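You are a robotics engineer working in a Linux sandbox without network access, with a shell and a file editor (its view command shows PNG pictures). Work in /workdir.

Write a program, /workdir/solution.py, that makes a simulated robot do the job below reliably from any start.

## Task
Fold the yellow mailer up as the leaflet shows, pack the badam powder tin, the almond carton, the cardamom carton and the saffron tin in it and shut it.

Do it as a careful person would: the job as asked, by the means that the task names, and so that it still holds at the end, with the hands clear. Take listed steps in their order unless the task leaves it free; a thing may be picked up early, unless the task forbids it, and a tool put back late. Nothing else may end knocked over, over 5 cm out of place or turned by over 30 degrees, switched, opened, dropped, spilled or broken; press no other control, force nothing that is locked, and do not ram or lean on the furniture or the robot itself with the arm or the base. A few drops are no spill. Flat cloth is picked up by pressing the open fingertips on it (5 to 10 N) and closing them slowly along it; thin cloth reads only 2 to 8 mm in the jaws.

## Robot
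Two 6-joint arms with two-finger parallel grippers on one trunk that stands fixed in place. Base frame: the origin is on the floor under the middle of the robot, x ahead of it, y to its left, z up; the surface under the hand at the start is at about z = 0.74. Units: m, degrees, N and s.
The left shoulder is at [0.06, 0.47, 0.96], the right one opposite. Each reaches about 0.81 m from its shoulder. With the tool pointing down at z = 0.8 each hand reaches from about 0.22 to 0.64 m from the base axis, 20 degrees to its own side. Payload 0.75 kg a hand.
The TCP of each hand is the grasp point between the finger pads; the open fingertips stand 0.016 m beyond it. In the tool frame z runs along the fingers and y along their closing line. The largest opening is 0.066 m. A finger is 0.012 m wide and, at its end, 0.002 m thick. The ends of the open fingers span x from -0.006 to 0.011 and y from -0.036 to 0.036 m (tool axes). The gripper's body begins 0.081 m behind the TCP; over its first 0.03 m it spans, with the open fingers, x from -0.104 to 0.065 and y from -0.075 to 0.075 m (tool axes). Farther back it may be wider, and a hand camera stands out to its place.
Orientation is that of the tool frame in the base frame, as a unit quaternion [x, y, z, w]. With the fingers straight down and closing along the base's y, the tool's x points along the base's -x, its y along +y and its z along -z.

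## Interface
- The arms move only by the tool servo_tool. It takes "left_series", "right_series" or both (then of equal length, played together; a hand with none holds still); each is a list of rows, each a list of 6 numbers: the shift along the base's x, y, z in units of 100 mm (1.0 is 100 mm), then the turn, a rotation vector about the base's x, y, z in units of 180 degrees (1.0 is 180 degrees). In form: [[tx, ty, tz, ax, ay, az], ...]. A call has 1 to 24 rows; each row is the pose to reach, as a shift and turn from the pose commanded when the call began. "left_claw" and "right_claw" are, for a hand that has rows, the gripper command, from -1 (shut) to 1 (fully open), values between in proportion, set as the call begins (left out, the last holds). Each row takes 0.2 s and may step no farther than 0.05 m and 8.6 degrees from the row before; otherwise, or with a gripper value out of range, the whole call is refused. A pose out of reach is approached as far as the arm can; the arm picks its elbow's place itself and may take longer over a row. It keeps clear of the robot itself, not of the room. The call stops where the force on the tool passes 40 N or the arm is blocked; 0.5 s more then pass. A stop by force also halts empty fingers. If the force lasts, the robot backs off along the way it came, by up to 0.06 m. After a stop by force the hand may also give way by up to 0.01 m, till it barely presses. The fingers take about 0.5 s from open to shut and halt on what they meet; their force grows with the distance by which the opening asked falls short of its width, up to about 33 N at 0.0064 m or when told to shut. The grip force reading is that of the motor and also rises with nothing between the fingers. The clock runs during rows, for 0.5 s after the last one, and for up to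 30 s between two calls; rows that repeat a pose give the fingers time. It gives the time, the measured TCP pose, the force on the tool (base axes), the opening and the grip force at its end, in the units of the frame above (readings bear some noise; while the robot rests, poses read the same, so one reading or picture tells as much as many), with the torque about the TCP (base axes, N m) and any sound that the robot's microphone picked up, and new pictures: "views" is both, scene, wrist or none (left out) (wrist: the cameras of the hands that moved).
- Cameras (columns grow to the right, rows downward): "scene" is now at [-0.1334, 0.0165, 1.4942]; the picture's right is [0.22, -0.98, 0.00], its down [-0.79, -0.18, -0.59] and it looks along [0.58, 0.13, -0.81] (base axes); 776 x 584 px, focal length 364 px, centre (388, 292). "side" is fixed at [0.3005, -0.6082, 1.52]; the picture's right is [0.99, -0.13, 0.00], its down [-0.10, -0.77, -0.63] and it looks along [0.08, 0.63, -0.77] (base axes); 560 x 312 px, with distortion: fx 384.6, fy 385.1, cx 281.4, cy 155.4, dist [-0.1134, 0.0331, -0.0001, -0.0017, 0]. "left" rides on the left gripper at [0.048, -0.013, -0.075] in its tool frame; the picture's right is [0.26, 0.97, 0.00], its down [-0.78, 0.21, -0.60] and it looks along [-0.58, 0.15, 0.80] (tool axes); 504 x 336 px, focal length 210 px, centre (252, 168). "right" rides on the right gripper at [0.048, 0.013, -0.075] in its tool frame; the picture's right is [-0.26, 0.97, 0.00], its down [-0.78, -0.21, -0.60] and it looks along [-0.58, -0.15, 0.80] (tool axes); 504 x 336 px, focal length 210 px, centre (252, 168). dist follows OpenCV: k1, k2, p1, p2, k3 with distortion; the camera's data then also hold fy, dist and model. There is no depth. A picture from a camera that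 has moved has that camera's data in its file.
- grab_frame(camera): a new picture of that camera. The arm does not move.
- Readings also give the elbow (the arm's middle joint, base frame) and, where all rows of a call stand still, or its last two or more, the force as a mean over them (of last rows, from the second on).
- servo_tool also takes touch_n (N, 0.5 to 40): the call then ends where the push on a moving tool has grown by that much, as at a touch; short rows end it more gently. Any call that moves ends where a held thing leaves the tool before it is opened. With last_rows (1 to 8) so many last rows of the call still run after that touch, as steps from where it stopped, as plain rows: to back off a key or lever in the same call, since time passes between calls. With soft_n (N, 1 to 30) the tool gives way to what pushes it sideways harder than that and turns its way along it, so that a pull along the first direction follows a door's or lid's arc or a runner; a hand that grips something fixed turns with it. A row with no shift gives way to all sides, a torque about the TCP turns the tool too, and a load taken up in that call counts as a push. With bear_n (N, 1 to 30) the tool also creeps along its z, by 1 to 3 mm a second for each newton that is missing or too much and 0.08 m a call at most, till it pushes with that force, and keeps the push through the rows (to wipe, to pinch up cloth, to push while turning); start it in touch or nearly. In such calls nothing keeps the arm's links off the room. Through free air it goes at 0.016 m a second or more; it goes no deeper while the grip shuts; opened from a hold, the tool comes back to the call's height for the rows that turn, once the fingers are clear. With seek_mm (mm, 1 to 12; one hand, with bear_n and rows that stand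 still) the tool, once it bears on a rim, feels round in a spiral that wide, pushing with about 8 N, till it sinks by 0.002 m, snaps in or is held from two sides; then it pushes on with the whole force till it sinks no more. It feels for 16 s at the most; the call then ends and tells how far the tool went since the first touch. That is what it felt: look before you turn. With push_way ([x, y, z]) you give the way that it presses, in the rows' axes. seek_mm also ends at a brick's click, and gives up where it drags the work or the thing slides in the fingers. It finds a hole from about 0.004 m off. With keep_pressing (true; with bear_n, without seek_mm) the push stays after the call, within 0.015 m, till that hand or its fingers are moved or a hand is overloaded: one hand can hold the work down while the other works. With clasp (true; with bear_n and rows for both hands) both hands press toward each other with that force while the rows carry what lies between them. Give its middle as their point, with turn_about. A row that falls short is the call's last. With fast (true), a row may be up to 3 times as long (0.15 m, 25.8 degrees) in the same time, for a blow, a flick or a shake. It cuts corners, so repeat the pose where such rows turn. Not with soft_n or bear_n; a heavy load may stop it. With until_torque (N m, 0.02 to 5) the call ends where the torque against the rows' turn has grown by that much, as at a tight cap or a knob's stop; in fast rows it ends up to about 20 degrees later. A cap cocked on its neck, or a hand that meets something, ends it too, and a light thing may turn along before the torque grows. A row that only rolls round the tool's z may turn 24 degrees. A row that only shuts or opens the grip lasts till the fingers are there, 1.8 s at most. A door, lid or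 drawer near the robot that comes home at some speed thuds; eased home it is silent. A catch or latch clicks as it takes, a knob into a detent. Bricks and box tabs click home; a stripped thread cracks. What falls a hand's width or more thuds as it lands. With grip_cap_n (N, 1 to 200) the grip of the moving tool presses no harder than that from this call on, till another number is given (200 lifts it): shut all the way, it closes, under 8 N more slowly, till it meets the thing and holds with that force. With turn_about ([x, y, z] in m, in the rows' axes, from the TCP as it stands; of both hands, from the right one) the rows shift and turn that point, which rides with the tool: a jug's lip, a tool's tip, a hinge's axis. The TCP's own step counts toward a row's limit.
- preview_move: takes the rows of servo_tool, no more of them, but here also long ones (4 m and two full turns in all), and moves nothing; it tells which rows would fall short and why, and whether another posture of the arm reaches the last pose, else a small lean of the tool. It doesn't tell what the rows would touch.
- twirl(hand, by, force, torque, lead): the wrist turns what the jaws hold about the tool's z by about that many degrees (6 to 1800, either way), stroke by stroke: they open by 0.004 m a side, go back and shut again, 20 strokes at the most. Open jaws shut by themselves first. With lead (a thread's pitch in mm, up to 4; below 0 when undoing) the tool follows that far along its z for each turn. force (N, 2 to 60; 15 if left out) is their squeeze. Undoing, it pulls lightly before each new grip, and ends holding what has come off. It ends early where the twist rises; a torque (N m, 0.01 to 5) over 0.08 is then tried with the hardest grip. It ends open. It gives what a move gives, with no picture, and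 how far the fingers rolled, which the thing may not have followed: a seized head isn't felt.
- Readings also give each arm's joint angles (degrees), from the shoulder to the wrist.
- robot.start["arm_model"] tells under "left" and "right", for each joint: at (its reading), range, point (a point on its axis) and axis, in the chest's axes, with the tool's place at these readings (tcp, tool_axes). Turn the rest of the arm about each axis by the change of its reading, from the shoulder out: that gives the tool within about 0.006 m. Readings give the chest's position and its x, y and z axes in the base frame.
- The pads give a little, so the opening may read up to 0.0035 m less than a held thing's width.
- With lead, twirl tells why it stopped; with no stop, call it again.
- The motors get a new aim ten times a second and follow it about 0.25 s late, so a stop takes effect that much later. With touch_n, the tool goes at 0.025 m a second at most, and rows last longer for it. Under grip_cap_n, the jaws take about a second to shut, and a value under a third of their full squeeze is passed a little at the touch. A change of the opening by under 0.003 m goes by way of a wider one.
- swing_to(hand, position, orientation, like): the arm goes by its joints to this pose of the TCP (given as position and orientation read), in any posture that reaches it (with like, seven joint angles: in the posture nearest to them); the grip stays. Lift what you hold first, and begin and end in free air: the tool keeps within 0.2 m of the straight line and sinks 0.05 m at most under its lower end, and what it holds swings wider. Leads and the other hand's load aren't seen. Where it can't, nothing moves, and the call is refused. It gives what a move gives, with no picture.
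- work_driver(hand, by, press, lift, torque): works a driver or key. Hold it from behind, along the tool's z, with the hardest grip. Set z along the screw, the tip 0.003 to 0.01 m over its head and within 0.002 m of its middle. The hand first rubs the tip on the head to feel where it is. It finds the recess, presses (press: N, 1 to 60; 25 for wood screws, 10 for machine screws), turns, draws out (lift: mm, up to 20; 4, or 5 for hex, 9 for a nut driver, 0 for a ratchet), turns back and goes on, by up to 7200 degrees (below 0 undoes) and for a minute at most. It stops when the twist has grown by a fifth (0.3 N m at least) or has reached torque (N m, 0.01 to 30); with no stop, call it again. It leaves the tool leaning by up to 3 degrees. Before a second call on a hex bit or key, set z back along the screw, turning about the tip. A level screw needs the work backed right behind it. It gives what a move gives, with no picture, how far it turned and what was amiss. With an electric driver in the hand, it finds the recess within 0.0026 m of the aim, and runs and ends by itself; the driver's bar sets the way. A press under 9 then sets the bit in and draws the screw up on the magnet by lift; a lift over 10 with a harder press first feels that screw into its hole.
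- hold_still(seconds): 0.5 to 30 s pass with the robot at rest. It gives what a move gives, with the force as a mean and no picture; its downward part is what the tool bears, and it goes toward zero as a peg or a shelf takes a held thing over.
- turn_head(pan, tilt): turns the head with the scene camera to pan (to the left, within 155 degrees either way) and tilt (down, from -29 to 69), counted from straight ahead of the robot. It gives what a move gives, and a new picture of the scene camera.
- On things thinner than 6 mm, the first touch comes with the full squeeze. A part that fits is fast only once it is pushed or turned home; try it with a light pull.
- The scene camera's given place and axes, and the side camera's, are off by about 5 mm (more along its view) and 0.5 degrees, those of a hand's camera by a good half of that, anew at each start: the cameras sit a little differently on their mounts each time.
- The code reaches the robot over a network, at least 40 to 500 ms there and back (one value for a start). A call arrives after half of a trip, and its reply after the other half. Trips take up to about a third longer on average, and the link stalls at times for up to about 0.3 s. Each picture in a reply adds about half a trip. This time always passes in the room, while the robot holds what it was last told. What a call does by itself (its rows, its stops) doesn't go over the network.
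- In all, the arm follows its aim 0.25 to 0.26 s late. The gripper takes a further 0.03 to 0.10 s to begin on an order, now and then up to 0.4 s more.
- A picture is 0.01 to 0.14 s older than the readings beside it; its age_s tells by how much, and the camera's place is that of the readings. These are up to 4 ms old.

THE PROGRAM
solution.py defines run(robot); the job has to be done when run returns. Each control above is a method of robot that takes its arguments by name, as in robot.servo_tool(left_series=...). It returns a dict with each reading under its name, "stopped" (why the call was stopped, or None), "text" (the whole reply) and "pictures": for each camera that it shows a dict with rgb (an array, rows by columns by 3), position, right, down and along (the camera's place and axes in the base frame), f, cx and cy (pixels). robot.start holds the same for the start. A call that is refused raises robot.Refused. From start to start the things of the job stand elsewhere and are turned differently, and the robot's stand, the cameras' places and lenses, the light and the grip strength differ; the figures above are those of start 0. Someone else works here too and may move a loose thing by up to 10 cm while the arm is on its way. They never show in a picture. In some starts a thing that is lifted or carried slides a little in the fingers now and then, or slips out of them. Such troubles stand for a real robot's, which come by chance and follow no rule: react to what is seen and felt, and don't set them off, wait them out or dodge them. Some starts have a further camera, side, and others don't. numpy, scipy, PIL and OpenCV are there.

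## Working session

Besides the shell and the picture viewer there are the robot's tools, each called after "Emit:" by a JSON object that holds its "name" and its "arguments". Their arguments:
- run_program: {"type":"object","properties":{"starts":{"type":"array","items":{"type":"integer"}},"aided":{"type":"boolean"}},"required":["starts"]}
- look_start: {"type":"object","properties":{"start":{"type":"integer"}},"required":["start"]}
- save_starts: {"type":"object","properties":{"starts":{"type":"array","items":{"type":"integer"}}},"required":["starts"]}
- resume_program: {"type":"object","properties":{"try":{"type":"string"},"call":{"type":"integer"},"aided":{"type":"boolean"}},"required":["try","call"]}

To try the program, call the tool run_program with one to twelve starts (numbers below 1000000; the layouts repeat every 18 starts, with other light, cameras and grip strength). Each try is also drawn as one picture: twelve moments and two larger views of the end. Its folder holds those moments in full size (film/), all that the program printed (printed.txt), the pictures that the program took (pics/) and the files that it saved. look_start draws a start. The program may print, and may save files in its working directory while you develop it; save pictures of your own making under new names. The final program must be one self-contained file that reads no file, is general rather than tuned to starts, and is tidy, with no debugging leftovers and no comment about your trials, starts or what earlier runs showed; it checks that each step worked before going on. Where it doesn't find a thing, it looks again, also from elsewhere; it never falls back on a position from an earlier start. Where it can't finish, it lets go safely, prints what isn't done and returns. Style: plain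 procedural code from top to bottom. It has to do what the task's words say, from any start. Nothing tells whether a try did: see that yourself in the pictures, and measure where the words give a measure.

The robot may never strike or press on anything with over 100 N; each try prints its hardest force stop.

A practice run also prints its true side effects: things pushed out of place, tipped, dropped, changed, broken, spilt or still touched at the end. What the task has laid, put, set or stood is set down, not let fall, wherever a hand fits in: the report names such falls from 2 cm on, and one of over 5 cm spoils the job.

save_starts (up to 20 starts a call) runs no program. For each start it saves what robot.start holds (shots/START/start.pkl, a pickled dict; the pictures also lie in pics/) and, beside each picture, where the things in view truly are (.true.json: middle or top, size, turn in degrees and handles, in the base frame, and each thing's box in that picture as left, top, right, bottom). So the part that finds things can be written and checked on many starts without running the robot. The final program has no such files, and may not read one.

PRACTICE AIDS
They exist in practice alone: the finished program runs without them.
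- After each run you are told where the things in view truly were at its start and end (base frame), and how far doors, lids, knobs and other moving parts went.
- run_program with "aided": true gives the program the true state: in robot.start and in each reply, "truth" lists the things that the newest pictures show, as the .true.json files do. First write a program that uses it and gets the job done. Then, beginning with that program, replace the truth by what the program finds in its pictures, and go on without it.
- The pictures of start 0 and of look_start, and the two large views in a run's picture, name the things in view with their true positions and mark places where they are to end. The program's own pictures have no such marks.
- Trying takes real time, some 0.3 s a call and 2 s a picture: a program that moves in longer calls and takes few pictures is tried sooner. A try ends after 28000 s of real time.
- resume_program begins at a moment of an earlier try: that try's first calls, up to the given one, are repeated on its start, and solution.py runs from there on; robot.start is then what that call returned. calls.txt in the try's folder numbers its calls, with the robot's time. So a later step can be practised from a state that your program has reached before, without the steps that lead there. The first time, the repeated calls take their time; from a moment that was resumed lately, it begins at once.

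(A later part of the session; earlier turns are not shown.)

```bash
cd /workdir; ls; wc -l src/*.py work/*.py
```

```text
pics
runs
shots
solution.py
src
start0
work
  193 src/a_arm.py
  143 src/b_flat.py
   44 src/c_card.py
   45 src/dev.py
  135 src/e_fold.py
    4 work/L.py
   45 work/chk.py
   37 work/fit1.py
   24 work/fit2.py
   23 work/fit3.py
   32 work/fit4.py
   33 work/fit5.py
   16 work/fit6.py
   30 work/fit7.py
   18 work/fit8.py
   16 work/fit9.py
   45 work/geo.py
   17 work/kin.py
   10 work/lg.py
   56 work/lib0.py
  112 work/lib1.py
  125 work/lib2.py
   14 work/m.py
   10 work/mont.py
   19 work/sheet.py
    4 work/t.py
   74 work/vis0.py
 1324 total
```

```bash
cd /workdir; cat src/a_arm.py src/b_flat.py
```

```text
import cv2
import numpy as np
from scipy.optimize import least_squares
from scipy.spatial.transform import Rotation

SIDE = {'left': 1, 'right': -1}
OTHER = {'left': 'right', 'right': 'left'}
TABLE = 740.0
UPPER_ARM, FOREARM, HAND = np.array([59.6, 0, 300]), 300.0, 199.8
JOINT_STIFFNESS = np.array([130, 125, 200, 60, 60, 20])
TIP = np.array([2.5, 0, 16])
UP, PUSH = np.eye(7)[[2, 6]]
DOWN = np.diag([-1.0, 1, -1])
arm = {'left': {}, 'right': {}}
now = {}


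class Failed(Exception):
    pass


def turn(vector):
    return cv2.Rodrigues(np.radians(np.asarray(vector, float)))[0]


def rx(a):
    return turn([a, 0, 0])


def ry(a):
    return turn([0, a, 0])


def rz(a):
    return turn([0, 0, a])


def turn_vector(R):
    return np.degrees(Rotation.from_matrix(R).as_rotvec())


def wrapped(angle, period=360):
    return (angle + period / 2) % period - period / 2


def forward(hand, q):
    """TCP place and axes at the six joint angles, with each joint's point and axis."""
    s = SIDE[hand]
    shoulder = np.array([60, 470 * s, 960])
    R0 = rz(-s * q[0])
    R1 = R0 @ ry(q[1])
    R2 = R1 @ ry(q[2] - 90)
    R3 = R2 @ rx(-s * q[3])
    R = R3 @ ry(q[4]) @ rx(-s * q[5]) @ ry(90)
    elbow = shoulder + R1 @ UPPER_ARM
    wrist = elbow + FOREARM * R2[:, 0]
    points = np.array([shoulder, shoulder, elbow, wrist, wrist, wrist])
    axes = np.array([[0, 0, -s], R0[:, 1], R0[:, 1], -s * R2[:, 0], R3[:, 1], -s * R[:, 2]])
    return wrist + HAND * R[:, 2], R, points, axes


def inverse(hand, p, R):
    """Joint angles for a TCP pose, or None beyond the arm's reach."""
    s = SIDE[hand]
    w = p - HAND * R[:, 2] - [60, 470 * s, 960]
    d, upper = np.linalg.norm(w), np.linalg.norm(UPPER_ARM)
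    if d > upper + FOREARM - 1:
        return None
    heading = np.degrees(np.arctan2(w[1], w[0]))
    rise = np.degrees(np.arcsin(w[2] / d))
    a = np.degrees(np.arccos((upper ** 2 + d * d - FOREARM ** 2) / (2 * upper * d)))
    b = np.degrees(np.arccos((FOREARM ** 2 + d * d - upper ** 2) / (2 * FOREARM * d)))
    lift = 90 - rise - a - np.degrees(np.arctan2(UPPER_ARM[0], UPPER_ARM[2]))
    rest = (rz(heading) @ ry(b - rise)).T @ R @ ry(-90)
    roll, pitch, spin = Rotation.from_matrix(rest).as_euler('XYX', degrees=True)
    return np.array([-s * heading, lift, 90 + b - rise - lift, -s * roll, pitch, -s * spin])


def sag_and_friction(hand, q, push=0):
    """Degrees by which each joint gives under the arm's weight and a downward push, and by which it sticks."""
    p, R, points, axes = forward(hand, q)
    lever = 2.1 * (points[2] - points[1]) / 300 + (points[3] - points[2]) / 300 + 0.35 * R[:, 2]
    sag = axes @ np.cross(lever, [0, 0, -1]) * [0, 0.63, 0.25, 1.1, 0.1, 0]
    give = np.degrees(np.cross(axes, p + R @ TIP - points)[:, 2] / 1000 * push / JOINT_STIFFNESS)
    return sag + give, [0.15, 0.4, 0.4, 0.13, 0.25, 0.17] + np.array([0, 0.45, 0, 0, 0, 0]) * abs(sag)


def true_tool(hand, q, errors=None):
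    """Where the TCP really is at these joint readings."""
    errors = arm[hand]['errors'] if errors is None else errors
    p, R = forward(hand, q + errors[:6])[:2]
    return p + errors[6:9], R


def axes_of(pose):
    """A pose is the fingertips' x, y, z, the lean of the fingers along x and y, the yaw and the downward push."""
    return turn([pose[4], -pose[3], 0]) @ rz(pose[5]) @ DOWN


def joints_for(hand, pose):
    R, errors = axes_of(pose), arm[hand]['errors']
    q = inverse(hand, pose[:3] - R @ TIP - errors[6:9], R)
    if q is None:
        return None
    q = q - errors[:6]
    return q if max(abs(q[3]), abs(q[5])) < 173 and 8 < q[4] < 125 and q[1] < 70 else None


def read_joints(hand):
    reply = now['reply']
    R = Rotation.from_quat(reply[hand + '_orientation']).as_matrix()
    q = np.delete(reply[hand + '_joint angles'], 2)
    fine = inverse(hand, 1000 * np.array(reply[hand + '_position']), R)
    return fine if fine is not None and abs(fine - q).max() < 0.5 else q


def pose_of(tip, R, near_yaw):
    z = R[:, 2]
    lean = z[:2] / max(np.hypot(*z[:2]), 1e-9) * np.degrees(np.arccos(min(-z[2], 1)))
    level = turn([lean[1], -lean[0], 0]).T @ R @ DOWN
    return np.r_[tip, lean, near_yaw + wrapped(np.degrees(np.arctan2(level[1, 0], level[0, 0])) - near_yaw), 0]


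def read_pose(hand):
    p, R = true_tool(hand, read_joints(hand))
    return pose_of(p + R @ TIP, R, arm[hand]['pose'][5])


def opening(hand):
    return 1000 * now['reply'][hand + '_gripper_width']


def take_over(hand, droop=0):
    """Carry on from where the arm is."""
    q = read_joints(hand)
    arm[hand].update(pose=read_pose(hand), q=q, sent=forward(hand, q - droop)[:2])


def rows_through(paths, step, swing):
    """Commands that take the hands through their waypoints together, with sag and friction made up for."""
    rows = {hand: [] for hand in paths}
    for i in range(1, max(map(len, paths.values()))):
        legs = {hand: path[[min(i - 1, len(path) - 1), min(i, len(path) - 1)]] for hand, path in paths.items()}
        n = max(max(np.linalg.norm((b - a)[:3]) / step, np.linalg.norm((b - a)[3:]) / swing) for a, b in legs.values())
        for hand, (a, b) in legs.items():
            for pose in np.linspace(a, b, int(n) + 2)[1:]:
                q = joints_for(hand, pose)
                if q is None:
                    raise Failed(f'the {hand} hand cannot reach {pose.round()}')
                last = rows[hand][-1] if rows[hand] else arm[hand]
                play = np.clip(last['play'] + (q - last['q']) / 0.15, -1, 1)
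                sag, friction = sag_and_friction(hand, q, pose[6])
                rows[hand].append(dict(pose=pose, q=q, play=play, sent=forward(hand, q - sag + friction * play)[:2]))
                (p0, R0), (p1, R1) = last['sent'], rows[hand][-1]['sent']
                if np.linalg.norm(p1 - p0) > 49 or np.linalg.norm(turn_vector(R1 @ R0.T)) > 8.4:
                    return rows_through(paths, 0.8 * step, 0.8 * swing)
    return rows


def move(paths, step=30, swing=6, dwell=0, grip=None, squeeze=200, views=None, **options):
    """Take the hands through their waypoints; grip maps a hand to its opening in mm."""
    rows = rows_through({hand: np.vstack([arm[hand]['pose'], path]) for hand, path in paths.items()}, step, swing)
    count = len(next(iter(rows.values()))) + dwell
    for part in np.array_split(np.arange(count), (count + 23) // 24):
        call = dict(options, views=views) if views and part[-1] == count - 1 else dict(options)
        for hand in rows:
            p0, R0 = arm[hand]['sent']
            mine = [rows[hand][min(i, count - dwell - 1)] for i in part]
            call[hand + '_series'] = [np.r_[(row['sent'][0] - p0) / 100, turn_vector(row['sent'][1] @ R0.T) / 180].tolist() for row in mine]
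            if grip and hand in grip:
                call.update({hand + '_claw': float(np.clip(grip[hand] / 33 - 1, -1, 1)), 'grip_cap_n': squeeze})
            arm[hand].update(mine[-1])
        reply = ask('servo_tool', **call)
        if reply['stopped'] or any('out of reach' in key for key in reply):
            for hand in SIDE if reply['stopped'] else rows:
                take_over(hand)
            raise Failed(reply['stopped'] or 'a pose was out of reach')


def ask(control, **arguments):
    reply = getattr(now['robot'], control)(**arguments)
    if 'clock' in reply:
        now['reply'] = reply
    return reply


def begin(robot):
    now.update(robot=robot, reply=robot.start)
    for hand in SIDE:
        arm[hand].update(errors=np.zeros(15), play=np.zeros(6), pose=np.zeros(7))
        take_over(hand, np.array([0, 1.0, 0.45, 0, 0, 0]))


CARD = 2.8
HALF_OUTLINE = [(-129, 12), (-129, 104), (-126.7, 106), (-124, 142.5), (-111, 166.2), (-70, 166.2), (-66.5, 167), (-66.5, 171.3),
                (-62.8, 172), (-62.8, 178), (-60, 238.3), (-47, 238.3), (-46, 241), (-24, 241), (-23, 238.3)]
HALF_OUTLINE += [(-u, v) for u, v in HALF_OUTLINE[:1:-1]]
HALF_OUTLINE += [(129, 104), (133.3, 105), (141, 117.7), (160, 134.3), (186, 150), (233.5, 150), (252, 97), (259, 97), (260, 92), (295, 92),
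                 (305, 89.2), (312.2, 82), (315, 72)]
OUTLINE = np.array(HALF_OUTLINE + [(u, -v) for u, v in HALF_OUTLINE[::-1]])
ERROR_SPREAD = np.array([1, 0.5, 0.5, 3.5, 3.5, 3.5, 12, 4, 2, 3, 3, 4, 0.3, 0.3, 0.3])
box = {}


def at(u, v, w, lean_u=0, lean_v=0, yaw=0):
    """A pose given in the mailer's frame."""
    R = rz(box['yaw'])
    return np.r_[R @ [u, v, w] + [box['x'], box['y'], TABLE], R[:2, :2] @ [lean_u, lean_v], yaw + box['yaw'], 0]


def on(hand, u, v, w, lean_u=0, lean_v=0, yaw=0):
    """A pose in the mailer's frame as written for the left side, mirrored for the right."""
    s = SIDE[hand]
    return at(u, s * v, w, lean_u, s * lean_v, s * yaw)


def in_box(point):
    return (point[..., :3] - [box['x'], box['y'], TABLE]) @ rz(box['yaw'])


def shifted(camera, change):
    return dict(camera, p=camera['p'] + change[:3], R=turn(change[3:]) @ camera['R'])


def view_of(name, reply):
    """A picture with the camera's place as given; of a hand's camera, also its mount and the joints."""
    picture = reply['pictures'][name]
    camera = dict(name=name, rgb=picture['rgb'], f=picture['f'], centre=np.array([picture['cx'], picture['cy']]) - 0.5,
                  p=1000 * np.array(picture['position']), R=np.array([picture['right'], picture['down'], picture['along']]).T)
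    if name in SIDE:
        q = read_joints(name)
        p, R = forward(name, q)[:2]
        camera.update(q=q, mount=((camera['p'] - p) @ R, R.T @ camera['R']))
        return mounted(camera, arm[name]['errors'])
    return shifted(camera, now.get('head error', np.zeros(6)))


def mounted(camera, errors):
    p, R = true_tool(camera['name'], camera['q'], errors)
    return dict(camera, p=p + R @ (camera['mount'][0] + errors[9:12]), R=R @ turn(errors[12:]) @ camera['mount'][1])


def project(camera, points):
    d = (points - camera['p']) @ camera['R']
    return d[..., :2] / np.maximum(d[..., 2:], 5) * camera['f'] + camera['centre']


def sample(image, pixels):
    pixels = np.asarray(pixels, np.float32)
    return cv2.remap(image, pixels[..., 0], pixels[..., 1], cv2.INTER_LINEAR)


def along_edges(corners, spacing):
    """Points along an open polygon's longer edges, with their directions."""
    points, directions = [], []
    for a, b in zip(corners[:-1], corners[1:]):
        length = np.linalg.norm(b - a)
        n = max(int(length / spacing), 1) if length > 7.2 else 0
        points += [a + (i + 0.5) / n * (b - a) for i in range(n)]
        directions += [(b - a) / length] * n
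    return np.array(points), np.array(directions)


def fit_camera(camera, reaches, stiffness):
    """Move a camera till the flat blank's outline lies on the edges between card and table."""
    flat, direction = along_edges(np.c_[OUTLINE, 0 * OUTLINE[:, 0]], 5)
    foot = flat @ rz(box['yaw']).T + [box['x'], box['y'], TABLE]
    direction = direction @ rz(box['yaw']).T
    rgb = camera['rgb'].astype(np.float32)
    light = rgb.sum(2) + 20
    warm = rgb[..., 0] - rgb[..., 2]
    green = cv2.GaussianBlur((rgb[..., 1] - rgb[..., 0]) / light, (0, 0), 1)
    total = np.zeros(6)
    for reach in reaches:
        moved = shifted(camera, total)
        pixel = project(moved, foot)
        normal = (project(moved, foot + direction) - pixel)[:, ::-1] * [1, -1]
        normal /= np.linalg.norm(normal, axis=1, keepdims=True)
        upper = ((project(moved, foot + [0, 0, CARD]) - pixel) * normal).sum(1) > 0
        edge = foot + np.outer(upper, [0, 0, CARD])
        pixel = project(moved, edge)
        k = np.arange(-reach - 3, reach + 3.1, 0.5)
        line = pixel[:, None] + normal[:, None] * k[:, None]
        yellow, level = sample(warm / light, line), sample(warm, line)
        fall = level[:, 4:-8] - level[:, 8:-4]
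        score = fall * ((yellow[:, :-12] > 0.12) & (yellow[:, 12:] < 0.05) & (sample(green, line)[:, 12:] > 0.025))
        best = score.argmax(1)
        good = (score.max(1) > 4) & ((foot - moved['p']) @ moved['R'][:, 2] > 30)
        weight = np.maximum(fall, 0) ** 2 * (abs(np.arange(fall.shape[1]) - best[:, None]) <= 4)
        found = pixel + normal * ((weight * k[6:-6]).sum(1) / (weight.sum(1) + 1e-9))[:, None]
        hold = np.maximum(stiffness, np.repeat([reach / 10 if reach > 10 else 0, 0], 3))

        def misfit(change):
            return np.r_[((project(shifted(camera, change), edge) - found) * normal).sum(1)[good], change * hold]

        fit = least_squares(misfit, total, loss='cauchy', f_scale=reach / 6)
        total = fit.x
    return total, fit.jac.T @ fit.jac, int((abs(fit.fun[:-6]) < 0.7).sum()), int(good.sum())


def fit_arm(hand, sightings):
    """The joint offsets, shift of the arm and error of the camera's mount that explain the sightings."""
    def misfit(errors):
        parts = [errors / ERROR_SPREAD]
        for seen, weight in sightings:
            model = mounted(seen, errors)
            parts.append(weight @ np.r_[model['p'] - seen['p'], turn_vector(model['R'] @ seen['R'].T)])
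        return np.concatenate(parts)

    fit = least_squares(misfit, arm[hand]['errors'], loss='soft_l1', x_scale=ERROR_SPREAD)
    arm[hand]['errors'] = fit.x
    return np.mean(abs(fit.fun[15:]))


def parked(hand):
    return np.array([330, 330 * SIDE[hand], 950, 0, 0, 0, 0])


def calibrate():
    stations = [(0, 200, 110, 0, 0, -90), (0, 150, 70, 0, 0, -45), (-60, 130, 70, 0, 0, 0), (0, 130, 60, 0, -40, 0), (-20, 150, 70, 25, 0, 0),
                (60, 130, 70, 0, -45, -90), (150, 130, 70, -20, -20, -90), (100, 150, 70, 0, 0, -135), (60, 140, 70, 0, -20, -180),
                (-70, 150, 60, 20, 0, -90)]
    sightings = {hand: [] for hand in SIDE}
    for station in stations:
        move({hand: on(hand, *station) for hand in SIDE}, dwell=1, views='wrist', grip=dict(left=66, right=66))
        for hand in SIDE:
            camera = view_of(hand, now['reply'])
            change, information, close, found = fit_camera(camera, (40, 30, 20, 12, 8, 5, 4, 4), 0.05)
            if close > 40 and close > 0.6 * found:
                spread = np.linalg.inv(information) + np.diag(np.repeat([0.3, 0.05], 3) ** 2)
                sightings[hand].append((shifted(camera, change), np.linalg.cholesky(np.linalg.inv(spread)).T))
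                chi = fit_arm(hand, sightings[hand])
    for hand in SIDE:
        print(hand, len(sightings[hand]), round(fit_arm(hand, sightings[hand]), 2), arm[hand]['errors'][:12])
```

```bash
cd /workdir; cat src/c_card.py src/e_fold.py src/dev.py work/mk.sh work/L.py work/chk.py work/lg.py
```

```text
def panel_table():
    """Each panel's parent, a point of its crease, the way it extends from there, and its outline on the flat blank."""
    def both_halves(half):
        return half + [(u, -v) for u, v in half[::-1]]

    ear = [(70, 104.8), (70, 166.2), (111, 166.2), (124, 142.5), (126.7, 104.8)]
    panels = {
        'base': (None, (0, 0), (1, 0), both_halves([(-66.5, 108.2), (66.5, 108.2)])),
        'front wall': ('base', (-66.5, 0), (-1, 0), both_halves([(-119, 4), (-129, 11), (-129, 104.8), (-66.5, 104.8)])),
        'back wall': ('base', (66.5, 0), (1, 0), both_halves([(66.5, 104.8), (129.1, 104.8)])),
        'lid': ('back wall', (129.1, 0), (1, 0), both_halves([(129.1, 96.8), (259.1, 96.8)])),
        'tuck flap': ('lid', (259.1, 0), (1, 0), both_halves([(259.1, 92), (295, 92), (305, 89.2), (312.2, 82), (315, 72)]))}
    for side, s in SIDE.items():
        for name, parent, outline in (
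                ('front ear', 'front wall', [(-u, v) for u, v in ear[::-1]]),
                ('back ear', 'back wall', ear),
                ('lid wing', 'lid', [(132, 96.8), (133.3, 105), (141, 117.7), (160, 134.3), (186, 150), (233.5, 150), (252, 96.8)]),
                ('outer wall', 'base', [(-66.5, 108.2), (-66.5, 171.3), (66.5, 171.3), (66.5, 108.2)]),
                ('wall top', side + ' outer wall', [(-62.8, 171.3), (-62.8, 178.1), (62.8, 178.1), (62.8, 171.3)]),
                ('inner wall', side + ' wall top', [(-62.8, 178.1), (-60, 239.3), (60, 239.3), (62.8, 178.1)])):
            panels[f'{side} {name}'] = (parent, (0, s * outline[0][1]), (0, s), [(u, s * v) for u, v in outline[::s]])
    return panels


PANELS = panel_table()
fold = dict.fromkeys(PANELS, 0.0)


def panel_frame(name, angles):
    """The turn and shift that take a panel from the flat blank to its folded place, in the mailer's frame."""
    parent, crease, outward = PANELS[name][:3]
    if parent is None:
        return np.eye(3), np.zeros(3)
    R, t = panel_frame(parent, angles)
    hinge = np.r_[crease, CARD / 2]
    bent = R @ turn(angles.get(name, 0) * np.array([outward[1], -outward[0], 0]))
    return bent, t + (R - bent) @ hinge


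def spot(name, point, angles):
    R, t = panel_frame(name, angles)
    return point @ R.T + t


WORK_X = 425


def press(poses, force=10):
    """Hold the card down with shut fingers."""
    move({hand: [pose + 70 * UP, pose + 10 * UP] for hand, pose in poses.items()}, grip=dict.fromkeys(poses, 0))
    move({hand: [pose, pose + force * PUSH] for hand, pose in poses.items()}, step=4, swing=2.5)


def rise(hands, height, **options):
    poses = {hand: arm[hand]['pose'] * (1 - PUSH) for hand in hands}
    move({hand: [pose, pose + UP * max(TABLE + height - pose[2], 0)] for hand, pose in poses.items()}, **options)


def drawn_back(pose, distance):
    return pose - np.r_[distance * axes_of(pose)[:, 2], 0, 0, 0, 0]


def behind(name, point, angles, lean, yaw=0, width=0, gap=0, lean_along=(0, 0)):
    """The pose that puts the outer fingertip behind this point of a panel, the fingers leaning over its crease."""
    inward, b = -np.r_[PANELS[name][2], 0], np.radians(lean)
    tip = spot(name, np.r_[point, -gap], angles)
    middle = tip + (width / 2 + 1) * (inward * np.cos(b) + [0, 0, np.sin(b)])
    return at(*middle, *(lean * inward[:2] + lean_along), yaw)


def holding(name, point, angles, slant, near_yaw):
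    """The pose that pinches a panel at this point of the flat blank, the fingers aimed at its crease but for the slant."""
    R = rz(box['yaw']) @ panel_frame(name, angles)[0]
    z, y = R @ rz(slant) @ -np.r_[PANELS[name][2], 0], R[:, 2]
    tip = at(*spot(name, np.r_[point, CARD / 2], angles))[:3]
    poses = [pose_of(tip, np.c_[np.cross(k * y, z), k * y, z], near_yaw) for k in (1, -1)]
    return min(poses, key=lambda pose: abs(pose[5] - near_yaw))


def slide_blank(goal):
    """Slide the flat blank over the table under both hands' fingertips."""
    press({hand: on(hand, 0, 90, CARD, 0, -20, -90) for hand in SIDE}, 4)
    paths = {hand: [] for hand in SIDE}
    for x, y, yaw in np.linspace([box['x'], box['y'], box['yaw']], goal, 6)[1:]:
        box.update(x=x, y=y, yaw=yaw)
        for hand in SIDE:
            paths[hand].append(on(hand, 0, 90, CARD, 0, -20, -90) + 4 * PUSH)
    move(paths, step=4, swing=2)
    rise(SIDE, 90)


def hook(hand, name, edge, grip_point, angles, near_yaw=0):
    """Pick a flat panel's edge up with one fingertip, lean the hand till the card rides up the finger, and pinch it."""
    outward = np.array(PANELS[name][2])

    def finger(out, height, lean=4, width=66):
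        return behind(name, edge + out * outward, {}, lean, near_yaw, width, -height)

    move({hand: [finger(6, 45), finger(6, 8)]}, grip={hand: 66})
    for last in (False, True):
        move({hand: [finger(5, -1), finger(0, -1)]}, step=4)
        move({hand: finger(0, -1)}, grip={hand: 24}, squeeze=4)
        width = opening(hand)
        move({hand: finger(width / 2 - 33, 4, 4, width)}, step=0.6)
        if not last:
            move({hand: finger(3, 4)}, grip={hand: 66})
    move({hand: finger(width / 2 - 33, 5, 42, width)}, swing=2.5)
    pinch = holding(name, grip_point, angles, 0, near_yaw)
    move({hand: pinch}, step=4, grip={hand: 0}, squeeze=4)
    move({hand: pinch}, dwell=3, grip={hand: 0}, squeeze=8)
    return 1.2 < opening(hand) < 5


def swing_wall(wall, top, slant, x):
    """Swing the front or back wall up by its right ear while the left hand holds the base."""
    k, ear = PANELS[wall][2][0], f'right {wall.split()[0]} ear'

    def by_ear(angle, slant):
        bend = np.interp(angle, [0, 35, 65, 95], [42, 34, 18, -8])
        return holding(ear, (k * 101, -140), {wall: angle, ear: bend}, k * slant, k * angle)

    for attempt in range(5):
        locate()
        try:
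            press({'left': at(k * 99, 45, CARD, 0, -20, -90)})
            if hook('right', ear, (k * 99, -166.2), (k * 101, -142), {ear: 42}):
                break
        except Failed:
            pass
        say('missed', 'right')
        rise(SIDE, 60, grip={'right': 66})
    else:
        raise Failed(f'the {ear} could not be picked up')
    rise(['left'], 30)
    say('hooked', 'right')
    locate()
    press({'left': at(10, -10, 5, 32, -12, -90) if k > 0 else at(-15, -10, 4, 18, -28, -90)})
    move({'right': [by_ear(angle, 0) for angle in (0, 18, 35)]}, step=4, swing=3, grip={'right': 0})
    move({'right': by_ear(35, slant)}, grip={'right': 12})
    move({'right': by_ear(35, slant)}, grip={'right': 0})
    say('regripped', 'right')
    rise(['left'], 60)
    move({'left': at(-40, 230, 150, 0, -25, -90)})
    path = []
    for angle, box['x'] in zip(np.linspace(35, top, 8), np.linspace(box['x'], x, 8)):
        path.append(by_ear(angle, slant))
    move({'right': path}, step=4, swing=3)
    say('swung', 'right')


def let_go(hand, distance=70):
    pose = arm[hand]['pose']
    move({hand: pose}, grip={hand: 30})
    move({hand: drawn_back(pose, distance)})


def overfold_wall(wall, name, point, first, leans, lean_along, aside):
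    """Take a wall over from the right hand and lay it nearly flat on the base, so that it springs back to upright."""
    def pushing(angle, gap=1):
        return behind(name, point, {wall: angle}, np.interp(angle, [90, 170], leans), -90, 0, gap, (0, lean_along))

    aside = at(*aside) - at(0, 0, 0)
    move({'left': [pushing(first, 15) + aside, pushing(first, 15)]})
    move({'left': pushing(first)}, step=5)
    say('behind', 'left')
    let_go('right')
    rise(['right'], 90)
    say('let go')
    locate()
    press({'right': at(0, -190, 5, 0, 30)}, 8)
    move({'left': [pushing(angle) for angle in np.linspace(first, 170, 6)]}, step=6, dwell=20)
    say('over', 'left')
    move({'left': [pushing(angle) for angle in np.linspace(170, 108, 6)]}, step=12)
    say('back', 'left')
    move({'left': pushing(100) + aside})
    rise(['right'], 90)
    say('free')


import pickle,glob,copy,time,traceback
np.set_printoptions(precision=1,suppress=True,linewidth=200)
LOG=[];TRUTH={};N=[0];_ask=ask;TAG=['']
def note(r):
    for t in r.get('truth') or []: TRUTH[t['name'].replace('yellow mailer ','')]=dict(t,n=N[0])
def snap(): return copy.deepcopy(dict(arm=arm,now={k:v for k,v in now.items() if k not in('robot','reply')},box=box))
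def ask(control,**a):
    if LOG and LOG[-1]['n']==N[0]: LOG[-1].setdefault('after',snap())
    r=_ask(control,**a);N[0]+=1;note(r)
    for k in r:
        if not k.startswith(('left_','right_','chest','head','clock','stopped','text','pictures','truth','arm_model','stops so')) and 'joints allow' not in k: print(N[0],k,r[k])
    if r.get('stopped'): print(N[0],'STOP',r['stopped'][:90])
    LOG.append(dict(n=N[0],state=snap(),tag=TAG[0],r={k:v for k,v in r.items() if k!='arm_model'}))
    return r
def mark(t):
    TAG[0]=t;print('MARK',N[0],t)
    if LOG: LOG[-1]['state']=snap()
def restore(robot,run,n):
    L=pickle.load(open(glob.glob(f'/workdir/runs/{run}*/log.pkl')[0],'rb'))
    for l in L:
        if l['n']<=n: N[0]=l['n'];note(l['r']);LOG.append(dict(l,r={k:v for k,v in l['r'].items() if k!='pictures'}));st=l['state']
    arm.update(copy.deepcopy(st['arm']));now.update(copy.deepcopy(st['now']),robot=robot,reply=robot.start);box.update(copy.deepcopy(st['box']))
    for h in SIDE: arm[h]['pose']=np.r_[arm[h]['pose'],0][:7]
def tframe():
    A=[0];t=TRUTH['yellow mailer'];Bq=[complex(*t['centre'][:2])*1000]
    for n,uv in {'left outer wall':108.2j,'right outer wall':-108.2j,'back wall':66.5,'front wall':-66.5}.items():
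        if n in TRUTH and TRUTH[n]['n']==t['n']: A.append(uv);Bq.append(complex(*TRUTH[n]['pivot'][:2])*1000)
    A=np.array(A);Bq=np.array(Bq);r=((Bq-Bq.mean())*np.conj(A-A.mean())).sum()+3000*np.exp(1j*np.radians((t['yaw']+180)%180-90));r/=abs(r);c=Bq.mean()-r*A.mean()
    box.update(x=c.real,y=c.imag,yaw=np.degrees(np.angle(r)))
def ang(n): return TRUTH[n]['now']
def angles(tag=''):
    t=TRUTH['yellow mailer']
    print(' ',N[0],tag,'box',*[round(v*1000) for v in t['centre']],round(t['yaw']+90),t['tilt'],' '.join(''.join(w[0] for w in n.split())+':%.0f'%t['now']+('?' if t['n']!=N[0] else '') for n,t in sorted(TRUTH.items()) if abs(t.get('now',0))>1.9))
def show(h,tag=''):
    r=now['reply'];print(N[0],tag,h[0],in_box(arm[h]['pose']).round(),'off',in_box(read_pose(h))-in_box(arm[h]['pose']),'F',np.round(r[h+'_wrist_force']),'w %.1f'%opening(h))
def run(robot):
    try: main(robot)
    except Failed as e: print('ERR',e)
    except Exception: print(traceback.format_exc()[-600:])
    finally: pickle.dump(LOG,open('log.pkl','wb'))
def locate(): tframe()
def say(tag,*hands):
    angles(tag)
    if LOG: LOG[-1]['state']=snap()
    for h in hands: show(h)
#!/bin/bash
# usage: work/mk.sh < main.py  : builds a development solution.py from src/
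cd /workdir; cat src/[a-z]_*.py src/dev.py - > solution.py; python3 -c "import ast;ast.parse(open('solution.py').read())"
import glob,pickle,sys
for _f in sorted(glob.glob('/workdir/src/[a-z]_*.py')): exec(compile(open(_f).read(),_f,'exec'))
np.set_printoptions(precision=2,suppress=True,linewidth=200)
def load(run): return pickle.load(open(glob.glob(f'/workdir/runs/{run}'+('' if '_' in run else '_*')+'/log.pkl')[0],'rb'))
# offline clearance checker; exec after L.py
def _boxpts(x,y,d,s=4):
    g=[np.linspace(a,b,max(int(abs(b-a)/s),1)+1) for a,b in (x,y,d)]
    P=np.stack(np.meshgrid(*g,indexing='ij'),-1);m=np.ones(P.shape[:3],bool);m[1:-1,1:-1,1:-1]=False
    return P[m]*[1,1,-1]+[0,0,16]
def grip_parts(hand,pose,w):
    s=SIDE[hand];F=[]
    for d in np.r_[0:20:1.5,20:92:4]:
        e=min(d,68)
        for y in (w/2+e*.07,w/2+2+e*.424):
            F+=[(2.5+x,k*y,16-d) for x in np.linspace(-1,1,5+int(e/6))*(5+e*.384) for k in(1,-1)]
    P=dict(finger=np.array(F),rail=_boxpts((-25,25),(-78,78),(91,124)),cam=_boxpts((40,67),(-13*s-22,-13*s+22),(81,112)),brk=_boxpts((-107,-25),(-21,21),(104,149)),wrist=_boxpts((-30,30),(-35,35),(124,240),8))
    R=axes_of(pose);p=pose[:3]-R@TIP
    P={k:v@R.T+p for k,v in P.items()}
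    q=joints_for(hand,pose)
    if q is not None:
        pts=forward(hand,q)[2];L=np.linspace(pts[2],pts[3],30)
        P['fore']=np.vstack([L+22*np.array(o) for o in np.r_[np.eye(3),-np.eye(3)]])
    return P,q
def panel_dist(name,pts,angles):
    R,t=panel_frame(name,angles);L=(in_box(pts)-t)@R;poly=np.array(PANELS[name][3],float)
    a=poly;b=np.roll(poly,-1,0);e=b-a;d=L[:,None,:2]-a
    k=np.clip((d*e).sum(2)/(e*e).sum(1),0,1);dist=np.linalg.norm(d-k[...,None]*e,axis=2).min(1)
    y=L[:,1:2];cross=((a[:,1]>y)!=(b[:,1]>y))&(L[:,:1]<a[:,0]+(y-a[:,1])*e[:,0]/(e[:,1]+1e-12))
    dist[cross.sum(1)%2==1]=0
    return (np.hypot(dist,L[:,2]-1.4)-1.4).min()
def check(tag,hands,angles,lim=14):
    out=[];G={}
    for h,(pose,w) in hands.items():
        G[h],q=grip_parts(h,pose,w)
        if q is None: out.append(h[0]+':UNREACH')
        else:
            r=np.linalg.norm(forward(h,q)[2][3]-[60,470*SIDE[h],960])
            if r>575 or max(abs(q[3]),abs(q[5]))>160 or not 18<q[4]<115: out.append('%s:r%.0f q%s'%(h[0],r,q[3:].round()))
        for k,P in G[h].items():
            D={''.join(x[0] for x in n.split()) if ' ' in n else n:panel_dist(n,P,angles) for n in PANELS if k=='finger' or abs(spot(n,np.r_[np.mean(PANELS[n][3],0),0],angles)[2])>2}
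            D['table']=P[:,2].min()-740;D['plate']=np.hypot(np.maximum(P[:,0]-170,0),np.maximum(P[:,2]-833,0)).min()-10
            out+=['%s.%s-%s:%.0f'%(h[0],k[:4],n,d) for n,d in D.items() if d<(lim if k!='finger' else -2 if n in('base','table') else 3)]
    if len(G)==2:
        from scipy.spatial import cKDTree
        d=min((cKDTree(A).query(B)[0].min(),a,b) for a,A in G['left'].items() for b,B in G['right'].items())
        if d[0]<35: out.append('HANDS %.0f %s %s'%d)
    print(tag,' '.join(out))
for h in SIDE: arm[h].update(errors=np.zeros(15))
box.update(x=385,y=0,yaw=0)
exec(open('/workdir/work/L.py').read())
run,lo,hi=sys.argv[1],int(sys.argv[2]),int(sys.argv[3]);hands=[h for h in SIDE if len(sys.argv)<5 or h[0] in sys.argv[4]]
np.set_printoptions(precision=1)
for l in load(run):
    if not lo<=l['n']<=hi or 'clock' not in l['r']: continue
    arm.update(l['state']['arm']);box.update(l['state']['box']);now['reply']=r=l['r']
    s='%d t%.0f'%(l['n'],r['clock'])
    for h in hands: s+=' |%s %s off%s F%s w%.0f'%(h[0],in_box(arm[h]['pose']).round().astype(int),in_box(read_pose(h))-in_box(arm[h]['pose']),np.round(r[h+'_wrist_force']).astype(int),opening(h))
    s+=' | '+' '.join(''.join(w[0] for w in t['name'].split()[2:])+':%.0f'%t['now'] for t in sorted(r.get('truth') or [],key=lambda t:t['name']) if abs(t.get('now',0))>1.9)
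    print(' '.join(s.replace('[ ','[').split()))
```

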